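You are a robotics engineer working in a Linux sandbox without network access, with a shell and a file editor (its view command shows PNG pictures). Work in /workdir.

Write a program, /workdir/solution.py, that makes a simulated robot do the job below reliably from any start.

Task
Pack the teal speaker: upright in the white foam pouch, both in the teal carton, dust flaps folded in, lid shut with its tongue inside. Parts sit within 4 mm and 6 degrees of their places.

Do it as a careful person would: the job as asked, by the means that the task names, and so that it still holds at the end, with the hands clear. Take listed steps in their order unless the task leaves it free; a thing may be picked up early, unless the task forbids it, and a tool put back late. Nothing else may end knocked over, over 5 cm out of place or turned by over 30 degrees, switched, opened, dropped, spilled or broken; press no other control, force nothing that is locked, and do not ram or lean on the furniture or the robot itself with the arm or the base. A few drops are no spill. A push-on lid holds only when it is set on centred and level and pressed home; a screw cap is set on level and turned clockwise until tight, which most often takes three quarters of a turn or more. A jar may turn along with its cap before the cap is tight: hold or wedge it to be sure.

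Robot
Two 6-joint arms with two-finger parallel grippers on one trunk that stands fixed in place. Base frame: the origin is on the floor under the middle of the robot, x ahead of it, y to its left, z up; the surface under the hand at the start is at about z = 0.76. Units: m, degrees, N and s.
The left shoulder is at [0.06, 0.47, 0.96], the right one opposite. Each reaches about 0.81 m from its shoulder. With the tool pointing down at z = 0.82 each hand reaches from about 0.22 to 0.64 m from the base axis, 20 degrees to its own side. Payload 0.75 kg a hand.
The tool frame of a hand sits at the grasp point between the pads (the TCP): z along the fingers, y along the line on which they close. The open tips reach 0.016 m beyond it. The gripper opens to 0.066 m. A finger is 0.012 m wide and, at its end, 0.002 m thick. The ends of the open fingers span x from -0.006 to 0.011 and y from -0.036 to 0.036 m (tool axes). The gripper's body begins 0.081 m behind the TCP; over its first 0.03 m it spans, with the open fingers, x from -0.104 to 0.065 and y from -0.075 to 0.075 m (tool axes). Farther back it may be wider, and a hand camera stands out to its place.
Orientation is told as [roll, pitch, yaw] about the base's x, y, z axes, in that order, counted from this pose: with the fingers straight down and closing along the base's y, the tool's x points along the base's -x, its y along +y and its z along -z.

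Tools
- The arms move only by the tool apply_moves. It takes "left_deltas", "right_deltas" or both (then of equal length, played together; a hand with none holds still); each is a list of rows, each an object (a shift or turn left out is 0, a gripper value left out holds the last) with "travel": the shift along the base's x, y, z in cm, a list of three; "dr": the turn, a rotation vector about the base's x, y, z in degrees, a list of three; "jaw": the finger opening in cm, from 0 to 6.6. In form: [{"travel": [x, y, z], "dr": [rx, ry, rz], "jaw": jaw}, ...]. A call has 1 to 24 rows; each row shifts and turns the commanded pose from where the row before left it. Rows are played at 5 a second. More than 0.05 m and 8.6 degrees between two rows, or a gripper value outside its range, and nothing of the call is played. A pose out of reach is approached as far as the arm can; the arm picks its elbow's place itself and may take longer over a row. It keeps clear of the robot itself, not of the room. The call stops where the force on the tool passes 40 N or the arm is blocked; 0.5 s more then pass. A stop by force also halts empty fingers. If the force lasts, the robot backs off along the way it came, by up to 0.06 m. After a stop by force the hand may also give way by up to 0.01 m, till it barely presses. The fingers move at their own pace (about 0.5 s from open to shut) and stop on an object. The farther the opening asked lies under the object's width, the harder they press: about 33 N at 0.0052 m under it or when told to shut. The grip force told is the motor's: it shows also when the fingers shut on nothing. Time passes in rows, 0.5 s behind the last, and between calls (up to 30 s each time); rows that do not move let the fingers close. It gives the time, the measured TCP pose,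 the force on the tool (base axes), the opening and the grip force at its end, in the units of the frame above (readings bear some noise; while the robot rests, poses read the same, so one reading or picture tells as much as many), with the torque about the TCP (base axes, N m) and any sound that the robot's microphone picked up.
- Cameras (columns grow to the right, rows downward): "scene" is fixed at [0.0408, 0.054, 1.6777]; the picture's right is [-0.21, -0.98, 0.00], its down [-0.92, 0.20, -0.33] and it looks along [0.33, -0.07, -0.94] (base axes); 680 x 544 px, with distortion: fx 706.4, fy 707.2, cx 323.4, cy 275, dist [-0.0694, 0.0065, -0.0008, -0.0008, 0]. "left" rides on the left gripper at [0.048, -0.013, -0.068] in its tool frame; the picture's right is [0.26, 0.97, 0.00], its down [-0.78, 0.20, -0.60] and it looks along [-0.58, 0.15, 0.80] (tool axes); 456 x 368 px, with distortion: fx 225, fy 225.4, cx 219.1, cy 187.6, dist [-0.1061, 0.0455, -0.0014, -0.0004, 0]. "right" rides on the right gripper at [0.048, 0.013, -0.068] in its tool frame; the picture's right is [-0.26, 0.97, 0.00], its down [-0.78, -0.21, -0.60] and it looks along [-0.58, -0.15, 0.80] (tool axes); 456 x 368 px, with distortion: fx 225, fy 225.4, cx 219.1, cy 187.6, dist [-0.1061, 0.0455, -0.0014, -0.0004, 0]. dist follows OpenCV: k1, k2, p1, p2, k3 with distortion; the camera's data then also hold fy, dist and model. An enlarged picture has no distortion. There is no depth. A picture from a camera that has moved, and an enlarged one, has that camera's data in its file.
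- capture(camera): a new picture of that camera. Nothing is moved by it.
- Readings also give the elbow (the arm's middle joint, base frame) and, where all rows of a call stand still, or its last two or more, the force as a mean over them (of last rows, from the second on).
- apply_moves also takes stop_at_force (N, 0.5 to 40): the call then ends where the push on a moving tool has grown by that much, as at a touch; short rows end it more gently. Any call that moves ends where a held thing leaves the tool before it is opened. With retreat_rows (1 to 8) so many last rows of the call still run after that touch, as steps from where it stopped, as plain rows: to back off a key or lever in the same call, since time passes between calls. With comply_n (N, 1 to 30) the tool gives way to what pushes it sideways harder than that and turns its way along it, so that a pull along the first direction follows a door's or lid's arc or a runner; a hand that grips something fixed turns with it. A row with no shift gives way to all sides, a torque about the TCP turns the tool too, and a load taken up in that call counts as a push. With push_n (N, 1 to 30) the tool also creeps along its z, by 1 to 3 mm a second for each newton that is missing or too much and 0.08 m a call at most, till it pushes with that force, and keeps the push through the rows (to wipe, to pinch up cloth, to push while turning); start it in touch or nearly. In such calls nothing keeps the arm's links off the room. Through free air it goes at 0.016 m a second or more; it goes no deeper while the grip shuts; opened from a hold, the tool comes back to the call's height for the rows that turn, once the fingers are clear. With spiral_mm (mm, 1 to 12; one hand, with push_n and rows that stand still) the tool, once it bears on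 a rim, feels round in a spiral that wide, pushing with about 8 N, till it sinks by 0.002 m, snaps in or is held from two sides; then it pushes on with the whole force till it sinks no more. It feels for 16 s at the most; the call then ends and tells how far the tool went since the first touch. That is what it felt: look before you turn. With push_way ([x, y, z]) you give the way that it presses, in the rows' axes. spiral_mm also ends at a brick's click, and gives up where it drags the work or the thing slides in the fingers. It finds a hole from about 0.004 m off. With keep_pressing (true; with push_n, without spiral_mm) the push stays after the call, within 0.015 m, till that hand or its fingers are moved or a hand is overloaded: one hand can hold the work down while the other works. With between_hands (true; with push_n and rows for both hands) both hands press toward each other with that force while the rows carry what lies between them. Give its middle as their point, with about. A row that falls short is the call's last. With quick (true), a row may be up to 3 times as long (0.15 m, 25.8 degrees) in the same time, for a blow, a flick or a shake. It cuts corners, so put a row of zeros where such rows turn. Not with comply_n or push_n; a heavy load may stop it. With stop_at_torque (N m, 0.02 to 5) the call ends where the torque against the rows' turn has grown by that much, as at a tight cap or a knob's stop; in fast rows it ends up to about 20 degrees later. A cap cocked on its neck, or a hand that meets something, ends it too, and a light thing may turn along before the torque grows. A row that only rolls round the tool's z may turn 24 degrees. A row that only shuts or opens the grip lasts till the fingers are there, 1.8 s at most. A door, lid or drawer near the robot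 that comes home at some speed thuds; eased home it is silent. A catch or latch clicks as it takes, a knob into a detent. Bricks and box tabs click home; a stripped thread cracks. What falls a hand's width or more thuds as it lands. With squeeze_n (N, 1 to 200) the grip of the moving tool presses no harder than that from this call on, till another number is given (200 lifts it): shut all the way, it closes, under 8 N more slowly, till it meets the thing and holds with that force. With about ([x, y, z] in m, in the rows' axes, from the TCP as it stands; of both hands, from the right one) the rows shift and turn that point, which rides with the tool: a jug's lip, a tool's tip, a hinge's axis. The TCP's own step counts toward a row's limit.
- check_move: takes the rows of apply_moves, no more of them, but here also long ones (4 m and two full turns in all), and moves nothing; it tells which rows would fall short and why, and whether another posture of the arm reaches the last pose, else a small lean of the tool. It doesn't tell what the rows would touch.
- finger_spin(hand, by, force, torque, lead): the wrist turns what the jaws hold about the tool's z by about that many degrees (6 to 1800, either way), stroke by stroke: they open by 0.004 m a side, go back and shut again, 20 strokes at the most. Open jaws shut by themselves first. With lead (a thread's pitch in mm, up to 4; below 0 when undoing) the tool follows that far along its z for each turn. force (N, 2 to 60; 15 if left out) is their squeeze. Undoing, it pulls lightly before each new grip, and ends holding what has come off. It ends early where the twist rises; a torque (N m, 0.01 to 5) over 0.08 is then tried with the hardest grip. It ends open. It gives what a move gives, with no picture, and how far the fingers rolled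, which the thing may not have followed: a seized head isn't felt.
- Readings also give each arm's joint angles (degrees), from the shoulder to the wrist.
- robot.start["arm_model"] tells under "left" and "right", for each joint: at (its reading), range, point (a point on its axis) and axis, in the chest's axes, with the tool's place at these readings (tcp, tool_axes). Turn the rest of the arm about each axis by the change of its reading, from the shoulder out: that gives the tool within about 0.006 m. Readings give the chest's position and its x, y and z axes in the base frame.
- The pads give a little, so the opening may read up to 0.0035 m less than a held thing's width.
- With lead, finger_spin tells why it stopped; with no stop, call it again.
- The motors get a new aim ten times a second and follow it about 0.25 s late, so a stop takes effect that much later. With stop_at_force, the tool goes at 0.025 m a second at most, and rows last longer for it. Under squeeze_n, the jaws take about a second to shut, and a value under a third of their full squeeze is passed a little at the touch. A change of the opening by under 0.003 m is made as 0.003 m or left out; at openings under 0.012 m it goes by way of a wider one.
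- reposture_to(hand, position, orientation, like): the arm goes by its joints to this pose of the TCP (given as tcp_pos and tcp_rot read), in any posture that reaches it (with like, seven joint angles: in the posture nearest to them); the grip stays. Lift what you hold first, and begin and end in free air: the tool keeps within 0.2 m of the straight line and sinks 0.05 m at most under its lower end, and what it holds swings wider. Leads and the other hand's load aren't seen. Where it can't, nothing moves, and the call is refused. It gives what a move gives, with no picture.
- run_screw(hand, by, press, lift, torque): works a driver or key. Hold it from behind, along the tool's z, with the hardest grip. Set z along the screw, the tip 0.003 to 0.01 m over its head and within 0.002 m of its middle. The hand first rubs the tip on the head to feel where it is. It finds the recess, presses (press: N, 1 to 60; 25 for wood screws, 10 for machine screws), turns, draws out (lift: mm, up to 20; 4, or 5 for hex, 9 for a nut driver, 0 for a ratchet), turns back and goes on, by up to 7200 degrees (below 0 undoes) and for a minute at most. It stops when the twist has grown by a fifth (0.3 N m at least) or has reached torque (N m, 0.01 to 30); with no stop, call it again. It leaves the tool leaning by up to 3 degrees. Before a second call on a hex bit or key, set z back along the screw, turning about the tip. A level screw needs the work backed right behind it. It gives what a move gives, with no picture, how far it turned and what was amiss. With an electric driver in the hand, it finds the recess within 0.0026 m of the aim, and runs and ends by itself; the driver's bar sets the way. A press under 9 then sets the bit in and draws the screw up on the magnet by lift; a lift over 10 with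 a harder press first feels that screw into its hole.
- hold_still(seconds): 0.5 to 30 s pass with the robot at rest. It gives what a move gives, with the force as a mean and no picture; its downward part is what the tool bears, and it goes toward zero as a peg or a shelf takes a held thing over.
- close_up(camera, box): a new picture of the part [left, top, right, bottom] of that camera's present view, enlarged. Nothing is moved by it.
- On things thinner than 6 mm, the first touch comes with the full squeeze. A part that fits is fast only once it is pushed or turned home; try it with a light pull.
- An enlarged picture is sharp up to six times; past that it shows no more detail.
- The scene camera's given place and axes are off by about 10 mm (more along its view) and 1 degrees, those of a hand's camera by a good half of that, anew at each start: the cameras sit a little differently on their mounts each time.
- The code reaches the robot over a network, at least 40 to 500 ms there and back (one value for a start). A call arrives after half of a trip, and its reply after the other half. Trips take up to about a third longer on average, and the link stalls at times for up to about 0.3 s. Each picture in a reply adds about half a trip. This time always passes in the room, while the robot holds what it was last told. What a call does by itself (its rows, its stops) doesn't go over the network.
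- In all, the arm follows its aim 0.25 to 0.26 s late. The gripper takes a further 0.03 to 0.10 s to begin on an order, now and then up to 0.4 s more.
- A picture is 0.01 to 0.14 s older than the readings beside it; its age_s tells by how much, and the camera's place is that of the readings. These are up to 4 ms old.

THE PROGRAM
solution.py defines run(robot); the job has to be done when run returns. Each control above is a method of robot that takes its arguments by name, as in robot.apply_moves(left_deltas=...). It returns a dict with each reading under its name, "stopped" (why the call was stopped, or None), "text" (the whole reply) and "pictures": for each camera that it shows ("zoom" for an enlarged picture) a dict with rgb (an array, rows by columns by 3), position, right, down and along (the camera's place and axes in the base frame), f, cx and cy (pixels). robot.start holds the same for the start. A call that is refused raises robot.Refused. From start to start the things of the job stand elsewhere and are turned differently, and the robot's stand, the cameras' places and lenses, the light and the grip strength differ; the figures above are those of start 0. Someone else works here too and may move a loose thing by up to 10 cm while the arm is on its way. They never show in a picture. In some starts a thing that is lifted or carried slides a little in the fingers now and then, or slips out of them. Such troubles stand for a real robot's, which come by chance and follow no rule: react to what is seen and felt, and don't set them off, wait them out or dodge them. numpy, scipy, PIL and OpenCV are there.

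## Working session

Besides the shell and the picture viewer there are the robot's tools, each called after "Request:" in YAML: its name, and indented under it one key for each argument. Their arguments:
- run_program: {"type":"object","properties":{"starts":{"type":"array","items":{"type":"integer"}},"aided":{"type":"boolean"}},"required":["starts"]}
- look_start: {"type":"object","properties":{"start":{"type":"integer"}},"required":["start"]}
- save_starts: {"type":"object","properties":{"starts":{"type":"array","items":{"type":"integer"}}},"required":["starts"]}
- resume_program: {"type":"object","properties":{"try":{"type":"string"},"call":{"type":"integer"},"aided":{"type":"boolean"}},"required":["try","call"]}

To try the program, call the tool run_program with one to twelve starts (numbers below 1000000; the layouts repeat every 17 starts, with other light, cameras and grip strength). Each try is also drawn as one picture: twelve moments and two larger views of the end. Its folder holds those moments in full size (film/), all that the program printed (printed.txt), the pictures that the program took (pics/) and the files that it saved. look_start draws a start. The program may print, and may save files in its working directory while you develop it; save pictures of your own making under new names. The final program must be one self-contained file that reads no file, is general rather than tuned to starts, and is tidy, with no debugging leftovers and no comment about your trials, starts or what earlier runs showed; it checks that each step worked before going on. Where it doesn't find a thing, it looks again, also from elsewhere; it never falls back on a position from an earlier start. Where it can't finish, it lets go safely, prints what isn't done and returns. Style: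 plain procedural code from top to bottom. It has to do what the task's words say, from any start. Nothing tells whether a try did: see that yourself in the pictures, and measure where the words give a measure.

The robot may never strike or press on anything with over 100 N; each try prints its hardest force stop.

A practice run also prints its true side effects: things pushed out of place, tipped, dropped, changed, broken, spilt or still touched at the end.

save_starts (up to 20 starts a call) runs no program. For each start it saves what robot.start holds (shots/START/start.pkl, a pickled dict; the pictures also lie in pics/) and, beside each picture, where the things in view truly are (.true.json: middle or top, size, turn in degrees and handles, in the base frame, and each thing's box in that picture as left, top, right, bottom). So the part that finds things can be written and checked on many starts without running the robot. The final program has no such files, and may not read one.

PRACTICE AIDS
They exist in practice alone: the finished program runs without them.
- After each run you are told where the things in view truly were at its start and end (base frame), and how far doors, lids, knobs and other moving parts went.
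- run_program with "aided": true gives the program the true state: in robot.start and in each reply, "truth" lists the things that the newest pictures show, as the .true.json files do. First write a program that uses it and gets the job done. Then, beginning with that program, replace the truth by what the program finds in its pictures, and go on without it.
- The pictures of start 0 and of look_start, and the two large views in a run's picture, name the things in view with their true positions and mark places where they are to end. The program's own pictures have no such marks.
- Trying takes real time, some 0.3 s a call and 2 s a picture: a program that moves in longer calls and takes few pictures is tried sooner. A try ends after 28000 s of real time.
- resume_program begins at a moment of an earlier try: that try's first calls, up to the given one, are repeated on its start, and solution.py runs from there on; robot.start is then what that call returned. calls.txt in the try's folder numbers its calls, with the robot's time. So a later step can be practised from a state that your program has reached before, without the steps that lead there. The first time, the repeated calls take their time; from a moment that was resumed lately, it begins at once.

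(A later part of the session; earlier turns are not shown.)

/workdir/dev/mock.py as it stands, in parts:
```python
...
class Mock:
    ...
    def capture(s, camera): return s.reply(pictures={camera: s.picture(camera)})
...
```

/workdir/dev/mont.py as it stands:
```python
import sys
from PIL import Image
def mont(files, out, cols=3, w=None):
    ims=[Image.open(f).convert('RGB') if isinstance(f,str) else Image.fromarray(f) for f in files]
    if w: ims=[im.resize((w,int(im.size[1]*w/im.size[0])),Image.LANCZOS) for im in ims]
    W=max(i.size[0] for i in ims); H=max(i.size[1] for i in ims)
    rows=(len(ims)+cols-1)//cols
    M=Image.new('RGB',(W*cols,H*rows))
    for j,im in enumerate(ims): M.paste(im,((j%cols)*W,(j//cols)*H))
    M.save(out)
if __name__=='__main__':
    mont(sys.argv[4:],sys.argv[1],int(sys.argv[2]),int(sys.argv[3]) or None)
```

View /workdir/runs/061_start1006/film.png

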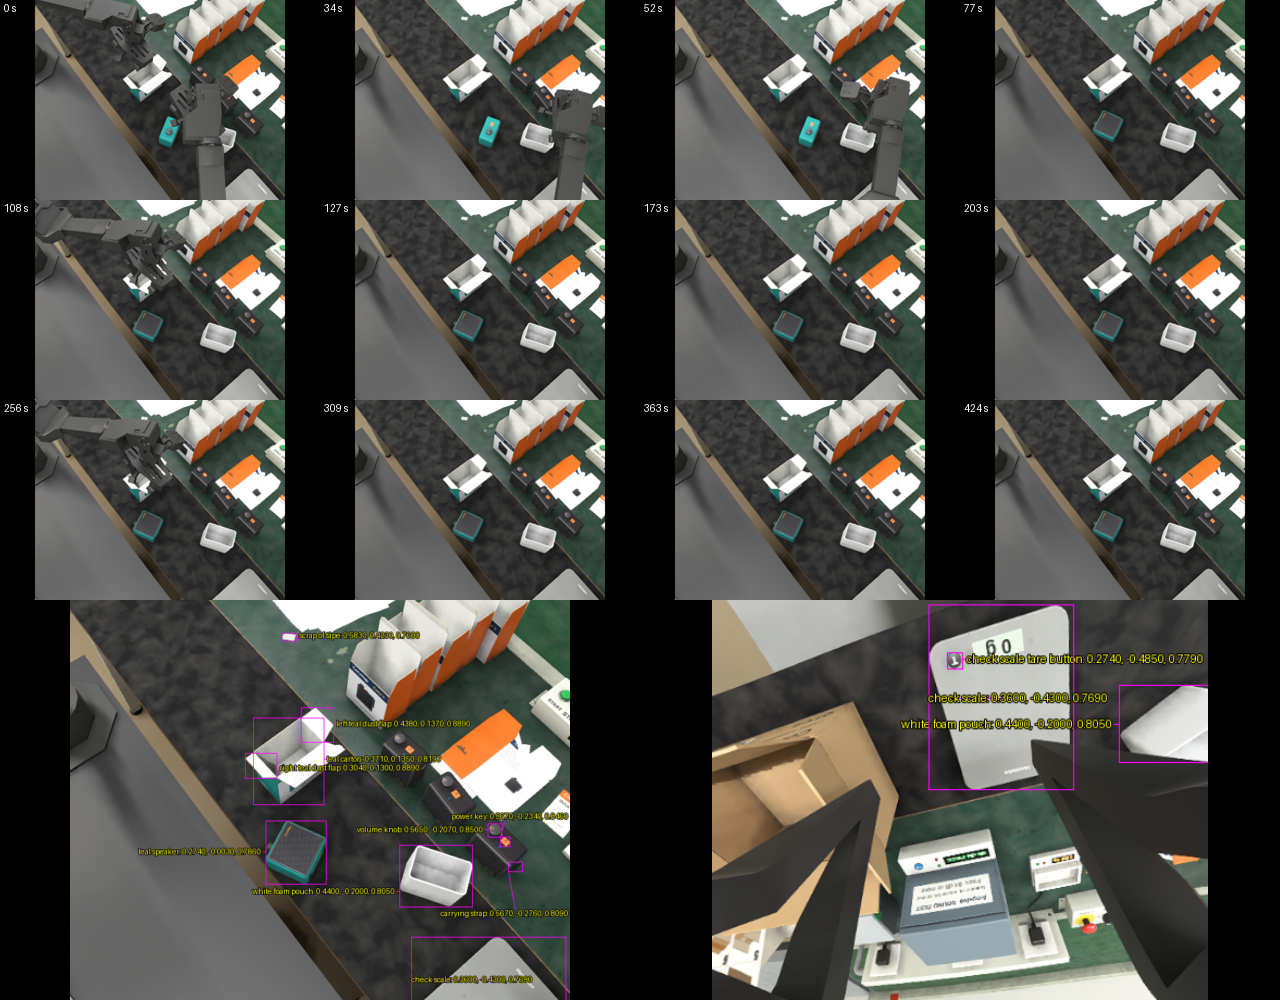

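```bash
cd /workdir; cat dev/sol_dbg.py; wc dev/dbg.py
```

```text
import sys, os; sys.path.insert(0, '/workdir/dev')
import dbg
def run(robot):
    dbg.S['limit'] = 900
    try: dbg.m.run(dbg.Proxy(robot))
    except dbg.TimeUp: print('time up')
    dbg.log('END', dbg.state(), dbg.now())
 110 1055 9091 dev/dbg.py
```

View /workdir/runs/061_start1002/film.png

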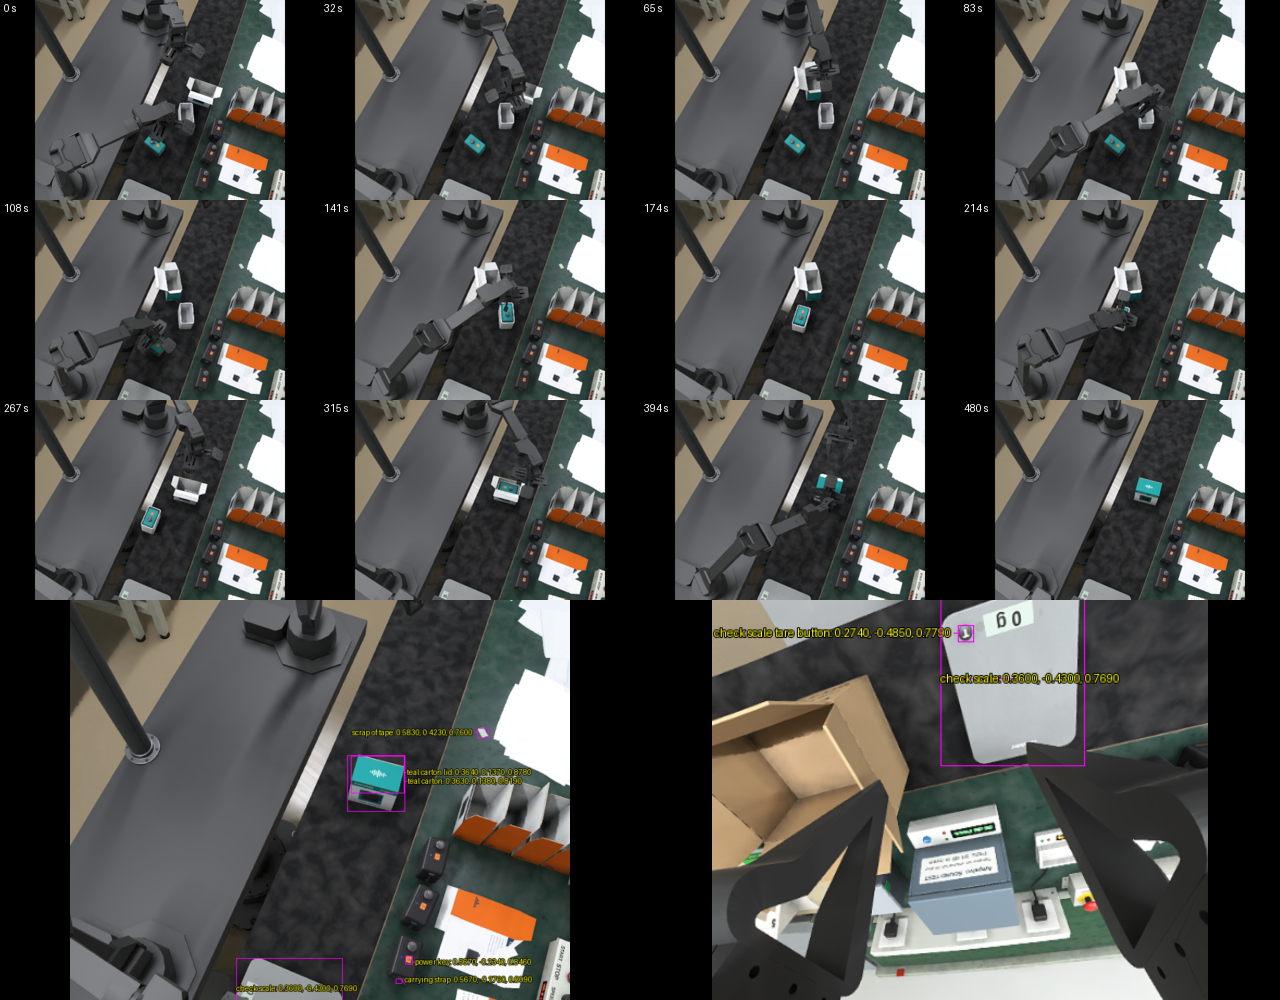

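```bash
cd /workdir && awk '$2>138 && $2<235' runs/061_start1002/calls.txt | tr '\n' ';'; echo; ls runs/061_start1002/pics | grep png | tr '\n' ' '; cat dev/dbg.py
```

```text
82 138.6 s apply_moves;83 140.5 s apply_moves;84 140.6 s close_up;85 142.4 s apply_moves;86 142.4 s close_up;87 144.4 s apply_moves;88 144.4 s close_up;89 145.8 s apply_moves;90 147.0 s apply_moves;91 148.3 s apply_moves;92 149.5 s apply_moves;93 150.4 s apply_moves;94 151.4 s apply_moves;95 152.4 s apply_moves;96 153.3 s apply_moves;97 154.3 s apply_moves;98 155.2 s apply_moves;99 156.8 s apply_moves;100 158.1 s apply_moves;101 161.3 s apply_moves;102 162.1 s apply_moves;103 162.8 s apply_moves;104 165.7 s apply_moves;105 166.4 s apply_moves;106 167.2 s apply_moves;107 168.4 s apply_moves;108 173.1 s apply_moves;109 174.5 s apply_moves;110 174.5 s capture;111 187.8 s apply_moves;112 187.8 s close_up;113 193.0 s apply_moves;114 196.3 s apply_moves;115 196.4 s close_up;116 201.8 s apply_moves;117 201.8 s close_up;118 203.8 s apply_moves;119 203.8 s close_up;120 205.3 s apply_moves;121 206.2 s apply_moves;122 207.2 s apply_moves;123 208.3 s apply_moves;124 209.7 s apply_moves;125 210.8 s apply_moves;126 212.2 s apply_moves;127 214.4 s apply_moves;128 214.4 s close_up;129 216.0 s apply_moves;130 217.2 s apply_moves;131 218.8 s apply_moves;132 221.5 s apply_moves;133 221.6 s close_up;134 224.2 s apply_moves;135 224.2 s close_up;136 226.3 s apply_moves;137 226.4 s close_up;138 227.8 s apply_moves;139 228.8 s apply_moves;140 229.9 s apply_moves;141 231.3 s apply_moves;142 232.4 s apply_moves;143 233.9 s apply_moves;
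000_left.png 000_right.png 000_scene.png 006_scene.png 007_zoom.png 010_zoom.png 011_zoom.png 014_zoom.png 015_zoom.png 017_zoom.png 018_zoom.png 021_zoom.png 022_zoom.png 024_zoom.png 027_zoom.png 029_zoom.png 038_zoom.png 044_zoom.png 046_zoom.png 049_zoom.png 050_zoom.png 052_zoom.png 053_zoom.png 056_zoom.png 057_zoom.png 060_zoom.png 062_zoom.png 065_zoom.png 069_zoom.png 071_zoom.png 081_zoom.png 083_zoom.png 093_zoom.png 102_zoom.png 104_zoom.png 106_zoom.png 132_scene.png 135_zoom.png 138_zoom.png 141_zoom.png 143_zoom.png 153_zoom.png 158_zoom.png 160_zoom.png 163_zoom.png 171_zoom.png 177_zoom.png 180_zoom.png 182_zoom.png 190_zoom.png 196_zoom.png 198_zoom.png 200_zoom.png 202_zoom.png 212_zoom.png 214_zoom.png 220_zoom.png 225_zoom.png 228_zoom.png 241_zoom.png 250_zoom.png 253_zoom.png 266_zoom.png 268_zoom.png 270_zoom.png 272_zoom.png 274_zoom.png 289_zoom.png """Development wrapper: logs truth, calls and fit overlays of main.py."""
import sys, time, pickle, os; sys.path.insert(0, '/workdir')
import numpy as np, cv2
import main as m
from main import *
from PIL import Image
np.set_printoptions(precision=2, suppress=True, linewidth=200)
S = dict(truth={}, n=0, calls=0, out=open('dbg.txt', 'w'), t0=time.time(), fits=[])
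NAMES = {'teal carton': 'carton', 'white foam pouch': 'pouch', 'teal speaker': 'speaker', 'left teal dust flap': 'f+', 'right teal dust flap': 'f-', 'teal carton lid': 'lid', 'tongue of the teal carton': 'tongue'}
def log(*a):
    print(f"[{S['calls']}]", *a, file=S['out'], flush=True)
def note(r):
    for t in r.get('truth') or []:
        if t['name'] in NAMES: S['truth'][NAMES[t['name']]] = t
def state(only=None):
    o = []
    for n, t in sorted(S['truth'].items()):
        if only and n not in only: continue
        o.append(f"{n} {t['now']}" if 'now' in t else f"{n[:3]} {np.round(np.array(t['centre'])*1000).astype(int).tolist()} {t.get('yaw')} t{t.get('tilt')}")
    return ' '.join(o)
FOLDS = ('f+', 'f-', 'lid', 'tongue')
def true_pose(n):
    t = S['truth'][n]; return frame(rz(t['yaw']*DEG), [*t['centre'][:2], t['centre'][2]-t['size'][2]/2])
def six(T): x = to_six(T); return np.r_[x[:3]*1000, x[3:]/DEG]
class TimeUp(Exception): pass
class Proxy:
    def __init__(s, robot): s.r = robot; s.start = robot.start; s.Refused = robot.Refused; note(robot.start)
    def __getattr__(s, k):
        f = getattr(s.r, k)
        def call(**kw):
            r = f(**kw); S['calls'] += 1; note(r); S['clock'] = r.get('clock', S.get('clock', 0)); S['reply'] = r
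            extra = [l for l in r['text'].split('\n') if l and not l.startswith(('left_', 'right_', 'chest', 'clock', 'taken', 'left joints', 'right joints', 'truth')) and 'times;' not in l]
            extra = [l for l in extra if not l.startswith('stops so far')]
            if r.get('stopped') or extra: log('  !', k, r.get('stopped'), ' | '.join(extra)[:300])
            if S['clock'] > S.get('limit', 9e9) and not S.get('over'): S['over'] = True; raise TimeUp()
            return r
        return call
def overlay(pic, mesh, T, others, q):
    img = pic['rgb'].copy()
    try: e = m.outline(mesh, T, others)
    except Exception: return
    for p, s in zip(pixels(pic, apply(T, e['P'])), is_strong(e)):
        if np.abs(p).max() < 3000: cv2.circle(img, tuple(np.round(p*16).astype(int)), 16, (255, 0, 0) if s else (0, 0, 255), -1, cv2.LINE_AA, 4)
    cv2.putText(img, f"{S['n']} c{S['calls']} q{q:.2f}", (4, 16), 0, 0.55, (255, 255, 0), 2)
    Image.fromarray(img).save(f"fit_{S['n']:03d}.jpg", quality=85); S['n'] += 1
_fit = m.fit
def fit(pic, build, T, form, others, *a, **k):
    U, f, q = _fit(pic, build, T, form, others, *a, **k); overlay(pic, build(f), U, others, q); S['q'] = q; S['form'] = f; S.setdefault('qs', []).append(q)
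    return U, f, q
m.fit = fit
def wrap(name, before=None, after=None):
    f = getattr(m, name)
    def g(*a, **k):
        x = before(*a, **k) if before else None
        try: r = f(*a, **k)
        except Trouble as e: log('FAIL', name, e, 'fit', S['n']-1, round(S.get('q', 0), 2)); raise
        if after: after(x, r, *a, **k)
        return r
    setattr(m, name, g); globals()[name] = g
def clock(): return S.get('clock', 0)
def now(): return f't={clock()} real={time.time()-S["t0"]:.0f}'
def after_look(before, r, arm, things, name, *a, **k):
    if r[1] is None: return log('look', arm['side'][0], name, 'fit', S['n']-1, f"q{S['q']:.2f}", 'NONE')
    T = hand(arm) @ arm['mount'] @ r[1]
    log('look', arm['side'][0], name, 'fit', S['n']-1, f"q{S['q']:.2f}", 'change', six(inv(before) @ things[name]['pose'])[[0, 1, 2, 5]].round(1), 'tilt', (T[:2, 2]/DEG).round(1),
        *(('vs truth', ((things[name]['pose']-true_pose(name))[:3, 3]*1000).round(1)) if name in S['truth'] else ()),
        *(('folds', (things[name]['form']/DEG).round(1), state(FOLDS)) if name == 'carton' and not arm['held'] else ()))
wrap('look', lambda arm, things, name, *a, **k: things[name]['pose'], after_look)
wrap('find_fingers', None, lambda x, r, arm: log('fingers', arm['side'][0], f'q{S["q"]:.2f}', six(inv(arm['given']) @ arm['mount'])[:3]))
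wrap('find_on_bench', None, lambda x, r, pic, view, thing: log('bench', thing['name'], 'fit', S['n']-1, f"q{S.get('q', 0):.2f}", None if r is None else six(r)[[0, 1, 5]].round(), state([thing['name']])))
err = lambda arm, H, point: ((apply(hand(arm), point)-apply(H, point))*1000).round(1)
def before_settle(arm, H, point, **k): S['settle'] = (H, point, [err(arm, H, point)])
def after_settle(x, r, arm, H, point, **k): log('  settle', *S.pop('settle')[2], 'turn', six(inv(H) @ hand(arm))[3:].round(1), 'elbow', round(arm['q'][2]/DEG))
wrap('settle', before_settle, after_settle)
wrap('drive', None, lambda x, r, arm, *a, **k: 'settle' in S and S['settle'][2].append(err(arm, *S['settle'][:2])))
wrap('set_jaw', None, lambda x, r, arm, gap, **k: log('  jaw', gap, k, arm['gap'], r.get(arm['side']+'_finger_force'), state(['carton', 'pouch', 'speaker', 'lid', 'tongue'] if len(S['world'][1]) == 1 else ['pouch', 'speaker'])))
wrap('lower', None, lambda x, r, arm, above, H, point, *a: log('  lower', r, err(arm, H, point)))
wrap('measure_hold', lambda arm, *a: arm['hold'], lambda x, r, arm, *a: log('  hold', r, 'fit', S['n']-1, f"q{S['q']:.2f}", 'gap', arm['gap'], 'change', six(inv(x @ shift(z=0.08)) @ arm['hold'] @ shift(z=0.08)).round(1), 'tips', (apply(inv(arm['hold']), TIP)*1000).round(1)))
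wrap('next_move', None, lambda x, r, *a: log('== move', r[0], r[1]['side'], 'pitch', round(tilt_of(frame(DOWN) @ r[2])/DEG), r[3] if isinstance(r[3], str) else six(r[3])[[0, 1, 5]].round(), now()))
def rel(a, b):
    if a not in S['truth'] or b not in S['truth']: return ''
    x = six(inv(true_pose(b)) @ true_pose(a)); return np.r_[x[:3], (x[5]+90) % 180-90].round(1)
wrap('is_seated', None, lambda x, r, arm, things, name, c: log('SEAT', name, r, 'q', np.round(S['qs'][-2:], 2), 'seen', ((things[c]['contents'][0]['V'][:128].mean(0)-speaker_mesh()['V'][:128].mean(0))*1000).round(1) if r else '', 'true', rel('speaker', 'pouch'), rel('pouch', 'carton') if c == 'carton' else ''))
wrap('side_view', None, lambda x, r, *a: log('  side view firmness', round(r[0], 1)))
wrap('nudge', None, lambda x, r, arm, step, **k: log('  nudge', (step*1000).round(1), 'z', round(apply(hand(arm), TIP)[2]*1000-760, 1), state(['lid', 'tongue'])))
wrap('survey', None, lambda x, r, arms, things, bench, pic: log('area', bench['area'].ravel().round(3)*1000, 'error', bench['error']*1000))
def checkpoint(tag):
    arms, things, bench = S['world']
    pickle.dump(([{k: v for k, v in arm.items() if k != 'robot'} for arm in arms], things, bench, S['truth']), open(f"ck_{S['calls']}.pkl", 'wb'))
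    log('CK', tag, state(), *(('IN', rel('speaker', 'pouch'), rel('pouch', 'carton')) if len(things) == 1 else ()), now())
def restore(robot, run, call):
    arms, things, bench, truth = pickle.load(open(f'/workdir/runs/{run}/ck_{call}.pkl', 'rb'))
    S['calls'] = call; S['truth'] = truth; robot = Proxy(robot)
    for arm in arms: arm['robot'] = robot
    S['world'] = arms, things, bench
    return robot, arms, things, bench
wrap('take_stock', lambda robot, arms, things, bench: S.update(world=(arms, things, bench)), lambda x, r, *a: checkpoint('stock'))
for name in ('pick', 'carry', 'fold_flap', 'raise_lid', 'get_behind_lid', 'lower_lid', 'tuck_tongue', 'ease_off', 'shut_lid'):
    wrap(name, None, lambda x, r, *a, name=name, **k: checkpoint(name))
wrap('watch_lid', None, lambda x, r, *a, **k: log('  watch lid', round(r[0]/DEG, 1), 'tips', (r[1]*1000).round(1)))
wrap('push_lid', None, lambda x, r, arm, angle: log('  push', round(angle/DEG, 1), 'tips', (apply(inv(arm['carton']) @ hand(arm), TIP)*1000).round(1), 'F', S['reply'].get(arm['side']+'_force')))
wrap('follow', None, lambda x, r, arm, poses, **k: log('  follow miss', err(arm, poses[-1], TIP), 'elbow', round(arm['q'][2]/DEG), state(['carton', 'lid', 'tongue'])))
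wrap('centring_move', None, lambda x, r, *a: r and log('== CENTRE', r[1]['side'], 'slant', round(tilt_of(r[3])/DEG, 1), now()))
wrap('shows_speaker', None, lambda x, r, arm, things, c: log('  SHOWS', c, r, 'q', np.round(S['qs'][-2:], 2), 'seat', (things[c]['seats']*1000).round(1).ravel() if r else '', 'true', rel('speaker', 'pouch'), rel('pouch', 'carton') if c == 'carton' else ''))
S['moves'] = open('moves.txt', 'w')
def before_drive(arm, path, *a, **k): return arm['q'].copy(), arm['sag'].copy(), inverse(arm, arm['aim'])
def after_drive(x, r, arm, path, jaw=None, touching=False, rest=0, **k):
    if len(path): print(S['calls'], arm['side'][0], len(path), int(touching), int(bool(arm['held'])), rest, *(np.r_[x[0], x[1], x[2], path[-1], inverse(arm, arm['aim']), arm['q'], path[max(0, len(path)-4)]]/DEG).round(3), file=S['moves'], flush=True)
wrap('drive', before_drive, after_drive)
wrap('get_ready', None, lambda x, r, arm, *a: log('READY', arm['side'][0], 'offset', (arm['offset']/DEG).round(1), 'trim', six(arm['trim']).round(1), len(arm['views'])))
```

```bash
cd /workdir && cp dev/sol_dbg.py solution.py && python dev/mont.py /tmp/m.png 3 420 runs/061_start1002/pics/{093_zoom,102_zoom,104_zoom,106_zoom,132_scene,138_zoom}.png runs/061_start1002/film/{05,06,07}*.png
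```

```text
(no output)
```

View /tmp/m.png

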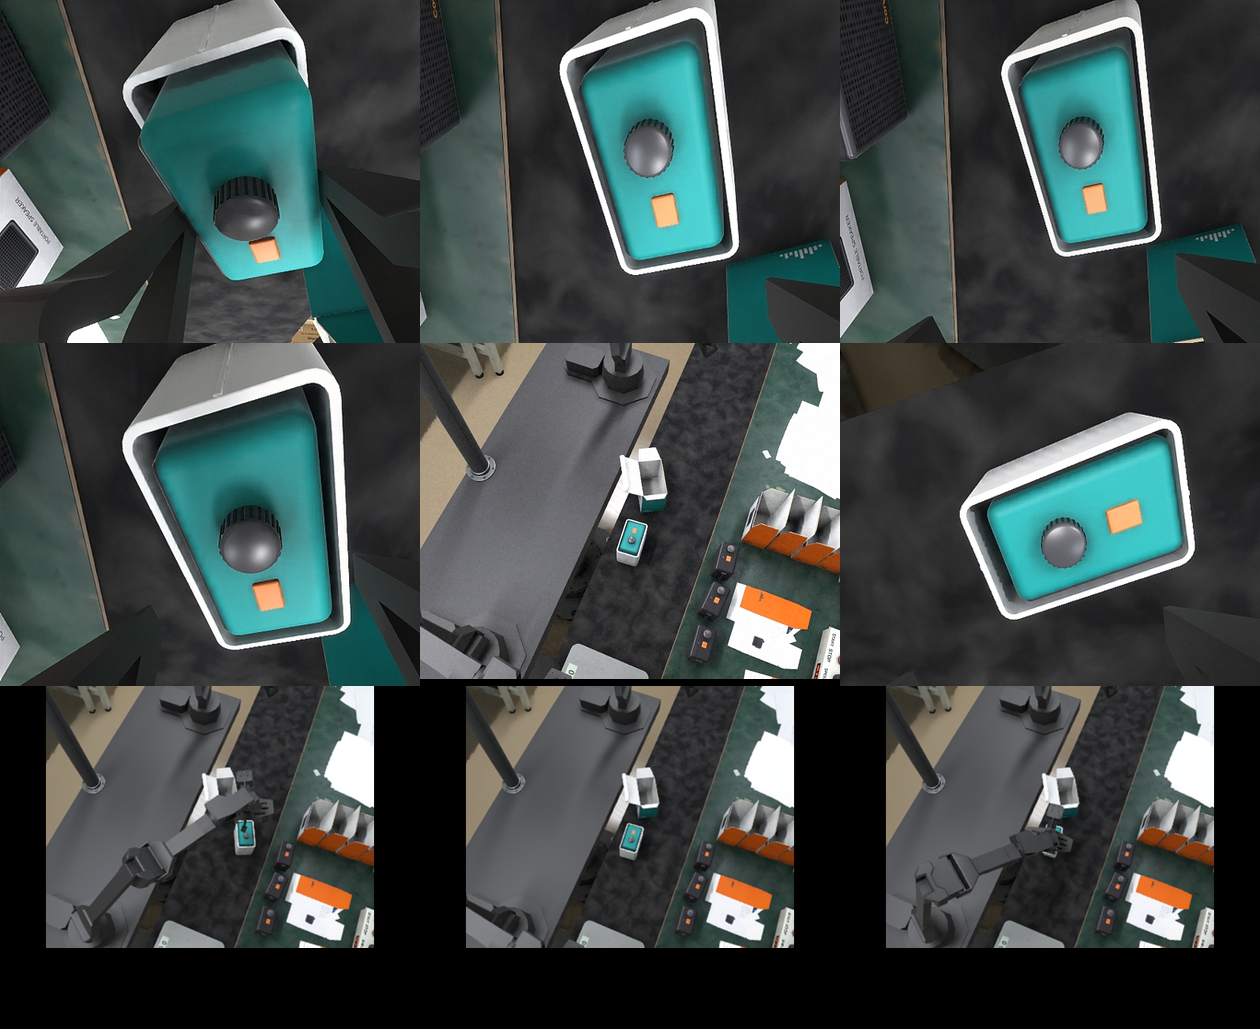

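```bash
cd /workdir && cat > dev/sol_peek.py <<'EOF'
import numpy as np
def run(robot):
    s = robot.start
    print(s['text'][:1500])
    for cam in ('scene', 'right'):
        r = robot.capture(camera=cam)
    for t in (r.get('truth') or []) + (s.get('truth') or []):
        if 'teal' in t['name'] or 'pouch' in t['name']: print(t['name'], t.get('centre'), t.get('yaw'), t.get('tilt'), t.get('now'))
EOF
cp dev/sol_peek.py solution.py
```

```text
(no output)
```

Request:
resume_program:
  try: "061_start1002"
  call: 101
  aided: true

```text
start 1002: the program ran to its end; ended at 162 s after 2 calls; force stops 1, the hardest at 40 N; side effects: teal speaker is still touched; picture: runs/062_start1002/film.png
truly, at the start (base frame, m): teal carton middle [0.432, 0.155, 0.819], turned 1.0 degrees; white foam pouch middle [0.397, 0.02, 0.805], turned -67.0 degrees; teal speaker middle [0.314, -0.168, 0.808], turned -16.0 degrees; right teal dust flap middle [0.364, 0.152, 0.889], turned to 132.0 degrees (shut 0.0, open 90.0); tongue of the teal carton middle [0.433, 0.076, 0.926], turned to 100.0 degrees (shut 90.0, open 0.0); teal carton lid middle [0.433, 0.096, 0.899], turned to 140.1 degrees (shut 0.0, open 90.0); power key middle [0.562, -0.114, 0.846], slid to -0.0 (shut 0.0, open 0.002); volume knob middle [0.563, -0.087, 0.85], turned to 60.0 degrees (shut 0.0, open 120.0); volume knob middle [0.565, -0.207, 0.85], turned to 60.0 degrees (shut 0.0, open 120.0); carrying strap middle [0.555, -0.156, 0.809], turned to -0.0 degrees (shut 0.0, open 180.0); power key middle [0.567, -0.234, 0.846], slid to -0.0 (shut 0.0, open 0.002); left teal dust flap middle [0.499, 0.155, 0.889], turned to 132.0 degrees (shut 0.0, open 90.0); portable speaker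 middle [0.56, -0.111, 0.802], turned -96.0 degrees; power key middle [0.557, 0.006, 0.846], slid to -0.0 (shut 0.0, open 0.002); carrying strap middle [0.558, -0.036, 0.809], turned to -0.0 degrees (shut 0.0, open 180.0); portable speaker middle [0.565, -0.231, 0.802], turned -87.0 degrees
truly, at the end (base frame, m): teal carton middle [0.282, 0.143, 0.819], turned -61.0 degrees; white foam pouch middle [0.286, -0.045, 0.805], turned -83.0 degrees; teal speaker middle [0.286, -0.044, 0.826], turned 97.0 degrees; left teal dust flap middle [0.313, 0.083, 0.889], turned to 132.0 degrees (shut 0.0, open 90.0); teal carton lid middle [0.23, 0.114, 0.899], turned to 140.7 degrees (shut 0.0, open 90.0); tongue of the teal carton middle [0.212, 0.104, 0.925], turned to 100.0 degrees (shut 90.0, open 0.0); right teal dust flap middle [0.248, 0.201, 0.889], turned to 132.0 degrees (shut 0.0, open 90.0); power key middle [0.557, 0.006, 0.846], slid to -0.0 (shut 0.0, open 0.002); carrying strap middle [0.558, -0.036, 0.809], turned to -0.0 degrees (shut 0.0, open 180.0); volume knob middle [0.554, 0.033, 0.85], turned to 60.0 degrees (shut 0.0, open 120.0); portable speaker middle [0.555, 0.009, 0.802], turned -86.0 degrees; volume knob middle [0.563, -0.087, 0.85], turned to 60.0 degrees (shut 0.0, open 120.0); power key middle [0.562, -0.114, 0.846], slid to -0.0 (shut 0.0, open 0.002); portable speaker middle [0.56, -0.111, 0.802], turned -96.0 degrees; carrying strap middle [0.555, -0.156, 0.809], turned to -0.0 degrees (shut 0.0, open 180.0); volume knob middle [0.565, -0.207, 0.85], turned to 60.0 degrees (shut 0.0, open 120.0)
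truly, parts that move: right teal dust flap turns from 0 (shut) to 90 (open) degrees: 132 at the start, 132 to 132 on the way, 132 at the end; tongue of the teal carton turns from 90 (shut) to 0 (open) degrees: 100 at the start, 100 to 100 on the way, 100 at the end; teal carton lid turns from 0 (shut) to 90 (open) degrees: 140.1 at the start, 140.1 to 140.7 on the way, 140.7 at the end; power key slides from 0 (shut) to 2 (open) mm: -0 at the start, -0 to -0 on the way, -0 at the end; volume knob turns from 0 (shut) to 120 (open) degrees: 60 at the start, 60 to 60 on the way, 60 at the end; volume knob turns from 0 (shut) to 120 (open) degrees: 60 at the start, 60 to 60 on the way, 60 at the end; carrying strap turns from 0 (shut) to 180 (open) degrees: -0 at the start, -0 to -0 on the way, -0 at the end; left teal dust flap turns from 0 (shut) to 90 (open) degrees: 132 at the start, 132 to 132 on the way, 132 at the end
clock: 161.3
left_tcp_pos: [0.3092, 0.5111, 1.0501]
left_tcp_rot: [2.8, -2.2, 4.1]
left_force: [-0.2, -0.3, 0.6]
left_wrist_torque: [-0.02, 0.01, 0.0]
left_grip_width: 0.066
left_finger_force: 0.0
left_joint angles: [-7.3, -21.7, 0.0, 113.8, -2.7, 85.6, -3.0]
left_elbow: [0.0051, 0.463, 1.2608]
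right_tcp_pos: [0.2813, -0.0345, 0.8706]
right_tcp_rot: [-2.0, -12.0, 94.7]
right_force: [-4.6, -7.3, -2.0]
right_wrist_torque: [0.03, -0.09, -0.04]
right_grip_width: 0.0519
right_finger_force: 22.0
right_joint angles: [61.0, 25.7, 0.0, 91.9, 6.3, 51.5, -36.9]
right_elbow: [0.1489, -0.3089, 1.205]
right joints allow a turn about the tool's z of: [210.0, -130.0]
chest position: [0.0001, -0.0, 0.9601]
chest axes: [[1.0, 0.0, 0.0], [0.0, 1.0, 0.0], [0.0, 0.0, 1.0]]
stops so far: 1, the hardest at 40 N
stopped in row 14 (right hand): the force on the tool passed its limit at 40 N (the readings are from after the stop); the commanded pose is now the measured one
teal carton [0.282, 0.143, 0.819] -61.0 0 None
white foam pouch [0.286, -0.045, 0.805] -83.0 0 None
teal speaker [0.287, -0.044, 0.826] 97.0 7 None
left teal dust flap [0.313, 0.083, 0.889] None None 132.0
teal carton lid [0.23, 0.114, 0.899] None None 140.7
tongue of the teal carton [0.212, 0.104, 0.925] None None 100.0
right teal dust flap [0.248, 0.201, 0.889] None None 132.0
teal carton [0.282, 0.143, 0.819] -61.0 0 None
white foam pouch [0.286, -0.046, 0.805] -83.0 0 None
teal speaker [0.286, -0.045, 0.826] 97.0 7 None
left teal dust flap [0.313, 0.083, 0.889] None None 132.0
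teal carton lid [0.23, 0.114, 0.899] None None 140.7
tongue of the teal carton [0.212, 0.104, 0.925] None None 100.0
right teal dust flap [0.248, 0.201, 0.889] None None 132.0
```

```bash
cd /workdir && ls runs/062_start1002/pics runs/062_start1002/film; python dev/mont.py /tmp/m.png 2 620 $(ls runs/062_start1002/pics/*.png | tail -2)
```

```text
runs/062_start1002/film:
00_0s.png
01_24s.png
02_42s.png
03_57s.png
04_71s.png
05_83s.png
06_97s.png
07_108s.png
08_125s.png
09_141s.png
10_157s.png
11_162s.png

runs/062_start1002/pics:
123_scene.json
123_scene.png
124_right.json
124_right.png
```

View /tmp/m.png

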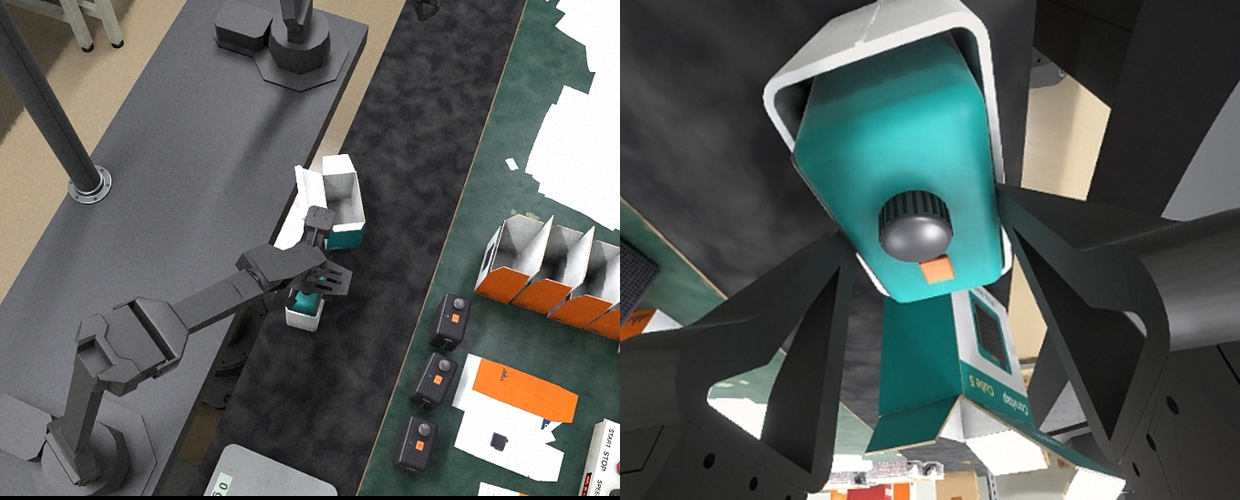

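```bash
cd /workdir; n=0; for d in runs/0{32,33,34,42,52,53,54,56,57,60}_*; do [ -f $d/dbg.txt ] || continue; n=$((n+1)); if grep -q "left the tool\|not in the fingers" $d/dbg.txt; then echo "== $d"; grep -n "== move\|== CENTRE\|left the tool; the commanded pose is now the measured one |\|not in the fingers\|CK stock\|^\[[0-9]*\]   ! " $d/dbg.txt | cut -c1-190 | grep -B1 -A1 "left the tool\|not in the fingers" | head -12; fi; done; echo $n
```

```text
== runs/032_start0
36:[42] == move pouch left pitch 20 carton t=89.2 real=277
58:[86]   ! apply_moves stopped in row 8 (left hand): the held thing left the tool; the commanded pose is now the measured one stopped in row 8 (left hand): the held thing left the tool; the
66:[92] CK stock car [388, 154, 819] -57.0 t0 f+ 131.9 f- 132.1 lid 141.2 pou [389, 152, 809] -60.0 t0 spe [387, 154, 816] 120.0 t0 tongue 100.0 t=187.2 real=535
67:[92] == move carton left pitch 0 [305.  12. -60.] t=187.2 real=535
75:[101]   ! apply_moves stopped in row 9 (left hand): the held thing left the tool; the commanded pose is now the measured one stopped in row 9 (left hand): the held thing left the tool; th
== runs/032_start5
49:[61] == move pouch left pitch 10 carton t=129.0 real=401
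65:[88]   ! apply_moves stopped in row 6 (left hand): the held thing left the tool; the commanded pose is now the measured one stopped in row 6 (left hand): the held thing left the tool; the
72:[94] CK stock car [398, 143, 819] 32.0 t0 f+ 132.0 f- 132.0 lid 140.1 pou [338, -61, 805] -61.0 t0 spe [337, -61, 812] -61.0 t0 tongue 100.0 t=191.9 real=570
== runs/034_start9
15:[19] == move speaker right pitch 0 pouch t=37.1 real=107
25:[30]   ! apply_moves stopped in row 8 (right hand): the held thing left the tool; the commanded pose is now the measured one heard: thud | stopped in row 8 (right hand): the held thing le
33:[36] CK stock car [438, 75, 819] 129.0 t0 f+ 132.0 f- 132.0 lid 140.1 pou [405, -138, 805] 91.0 t0 spe [251, -86, 808] -166.0 t0 tongue 100.0 t=61.1 real=172
== runs/054_start25
39:[45] == move pouch right pitch 0 [250. -60.  90.] t=76.3 real=210
47:[54]   ! apply_moves stopped in row 11 (right hand): the held thing left the tool; the commanded pose is now the measured one stopped in row 11 (right hand): the held thing left the tool;
50:[58]   ! apply_moves None heard: click, thud
== runs/056_start37
16:[19] == move speaker right pitch 10 pouch t=52.8 real=206
24:[29]   ! apply_moves stopped in row 4 (right hand): the held thing left the tool; the commanded pose is now the measured one stopped in row 4 (right hand): the held thing left the tool; t
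37:[37] CK stock car [371, 135, 819] 3.0 t0 f+ 132.0 f- 132.0 lid 140.1 pou [440, -200, 805] 123.0 t0 spe [315, -78, 808] 30.0 t0 tongue 100.0 t=107.2 real=395
68
```

```bash
cd /workdir && cp dev/sol_dbg.py solution.py && cat dev/sum.py
```

```text
"""sum.py RUNPREFIX.. : one compact story per run"""
import sys, glob, re
for f in sorted(sum((glob.glob('/workdir/runs/%s*/dbg.txt' % a) for a in sys.argv[1:]), [])):
    o, last_fail, IN, lastck = [], None, '', ''
    for l in open(f):
        n = l.split()[0][1:-1] if l.startswith('[') else ''
        t = re.search(r' t=([\d.]+)', l)
        if '== move' in l:
            w = l.split(); o.append(f"{n}:{w[3][:3]}>{re.sub(r'[ .]+', ',', l.split(w[6] + ' ', 1)[1].split(' t=')[0].split('pitch')[-1])[:20]} {w[4][0]} p{w[6]} @{float(t[1]):.0f}")
        elif '== CENTRE' in l: o.append(f"{n}:CENTRE {l.split()[5]}")
        elif ' SHOWS ' in l: o.append('seat' + re.sub(r' +', ' ', l.split('seat')[1].strip()).replace('[ ', '[').replace(' ]', ']') if 'True' in l else 'noseat')
        elif ' FAIL ' in l:
            m = ' '.join(l.split()[3:]).split(' fit ')[0]
            if (n, m) != last_fail: o.append(f'{n}:FAIL {m[:70]}')
            last_fail = (n, m)
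        elif ' lower False' in l: o.append(f'{n}:lowerFalse')
        elif ' hold False' in l: o.append(f'{n}:holdFalse')
        elif ' CK ' in l:
            tag = l.split()[2]
            if ' IN ' in l: IN = re.sub(r' +', ' ', l.split(' IN ')[1].split(' t=')[0])
            if tag in ('raise_lid', 'tuck_tongue', 'ease_off', 'shut_lid'):
                m = re.search(r'lid (-?[\d.]+) .*tongue (-?[\d.]+)', l); o.append(f'{n}:{tag[:4]} {float(m[1]):.0f}/{float(m[2]):.0f} @{float(t[1]):.0f}')
    print('#', f.split('/')[-2], ' | '.join(o), '|| IN', IN, '\n')
```

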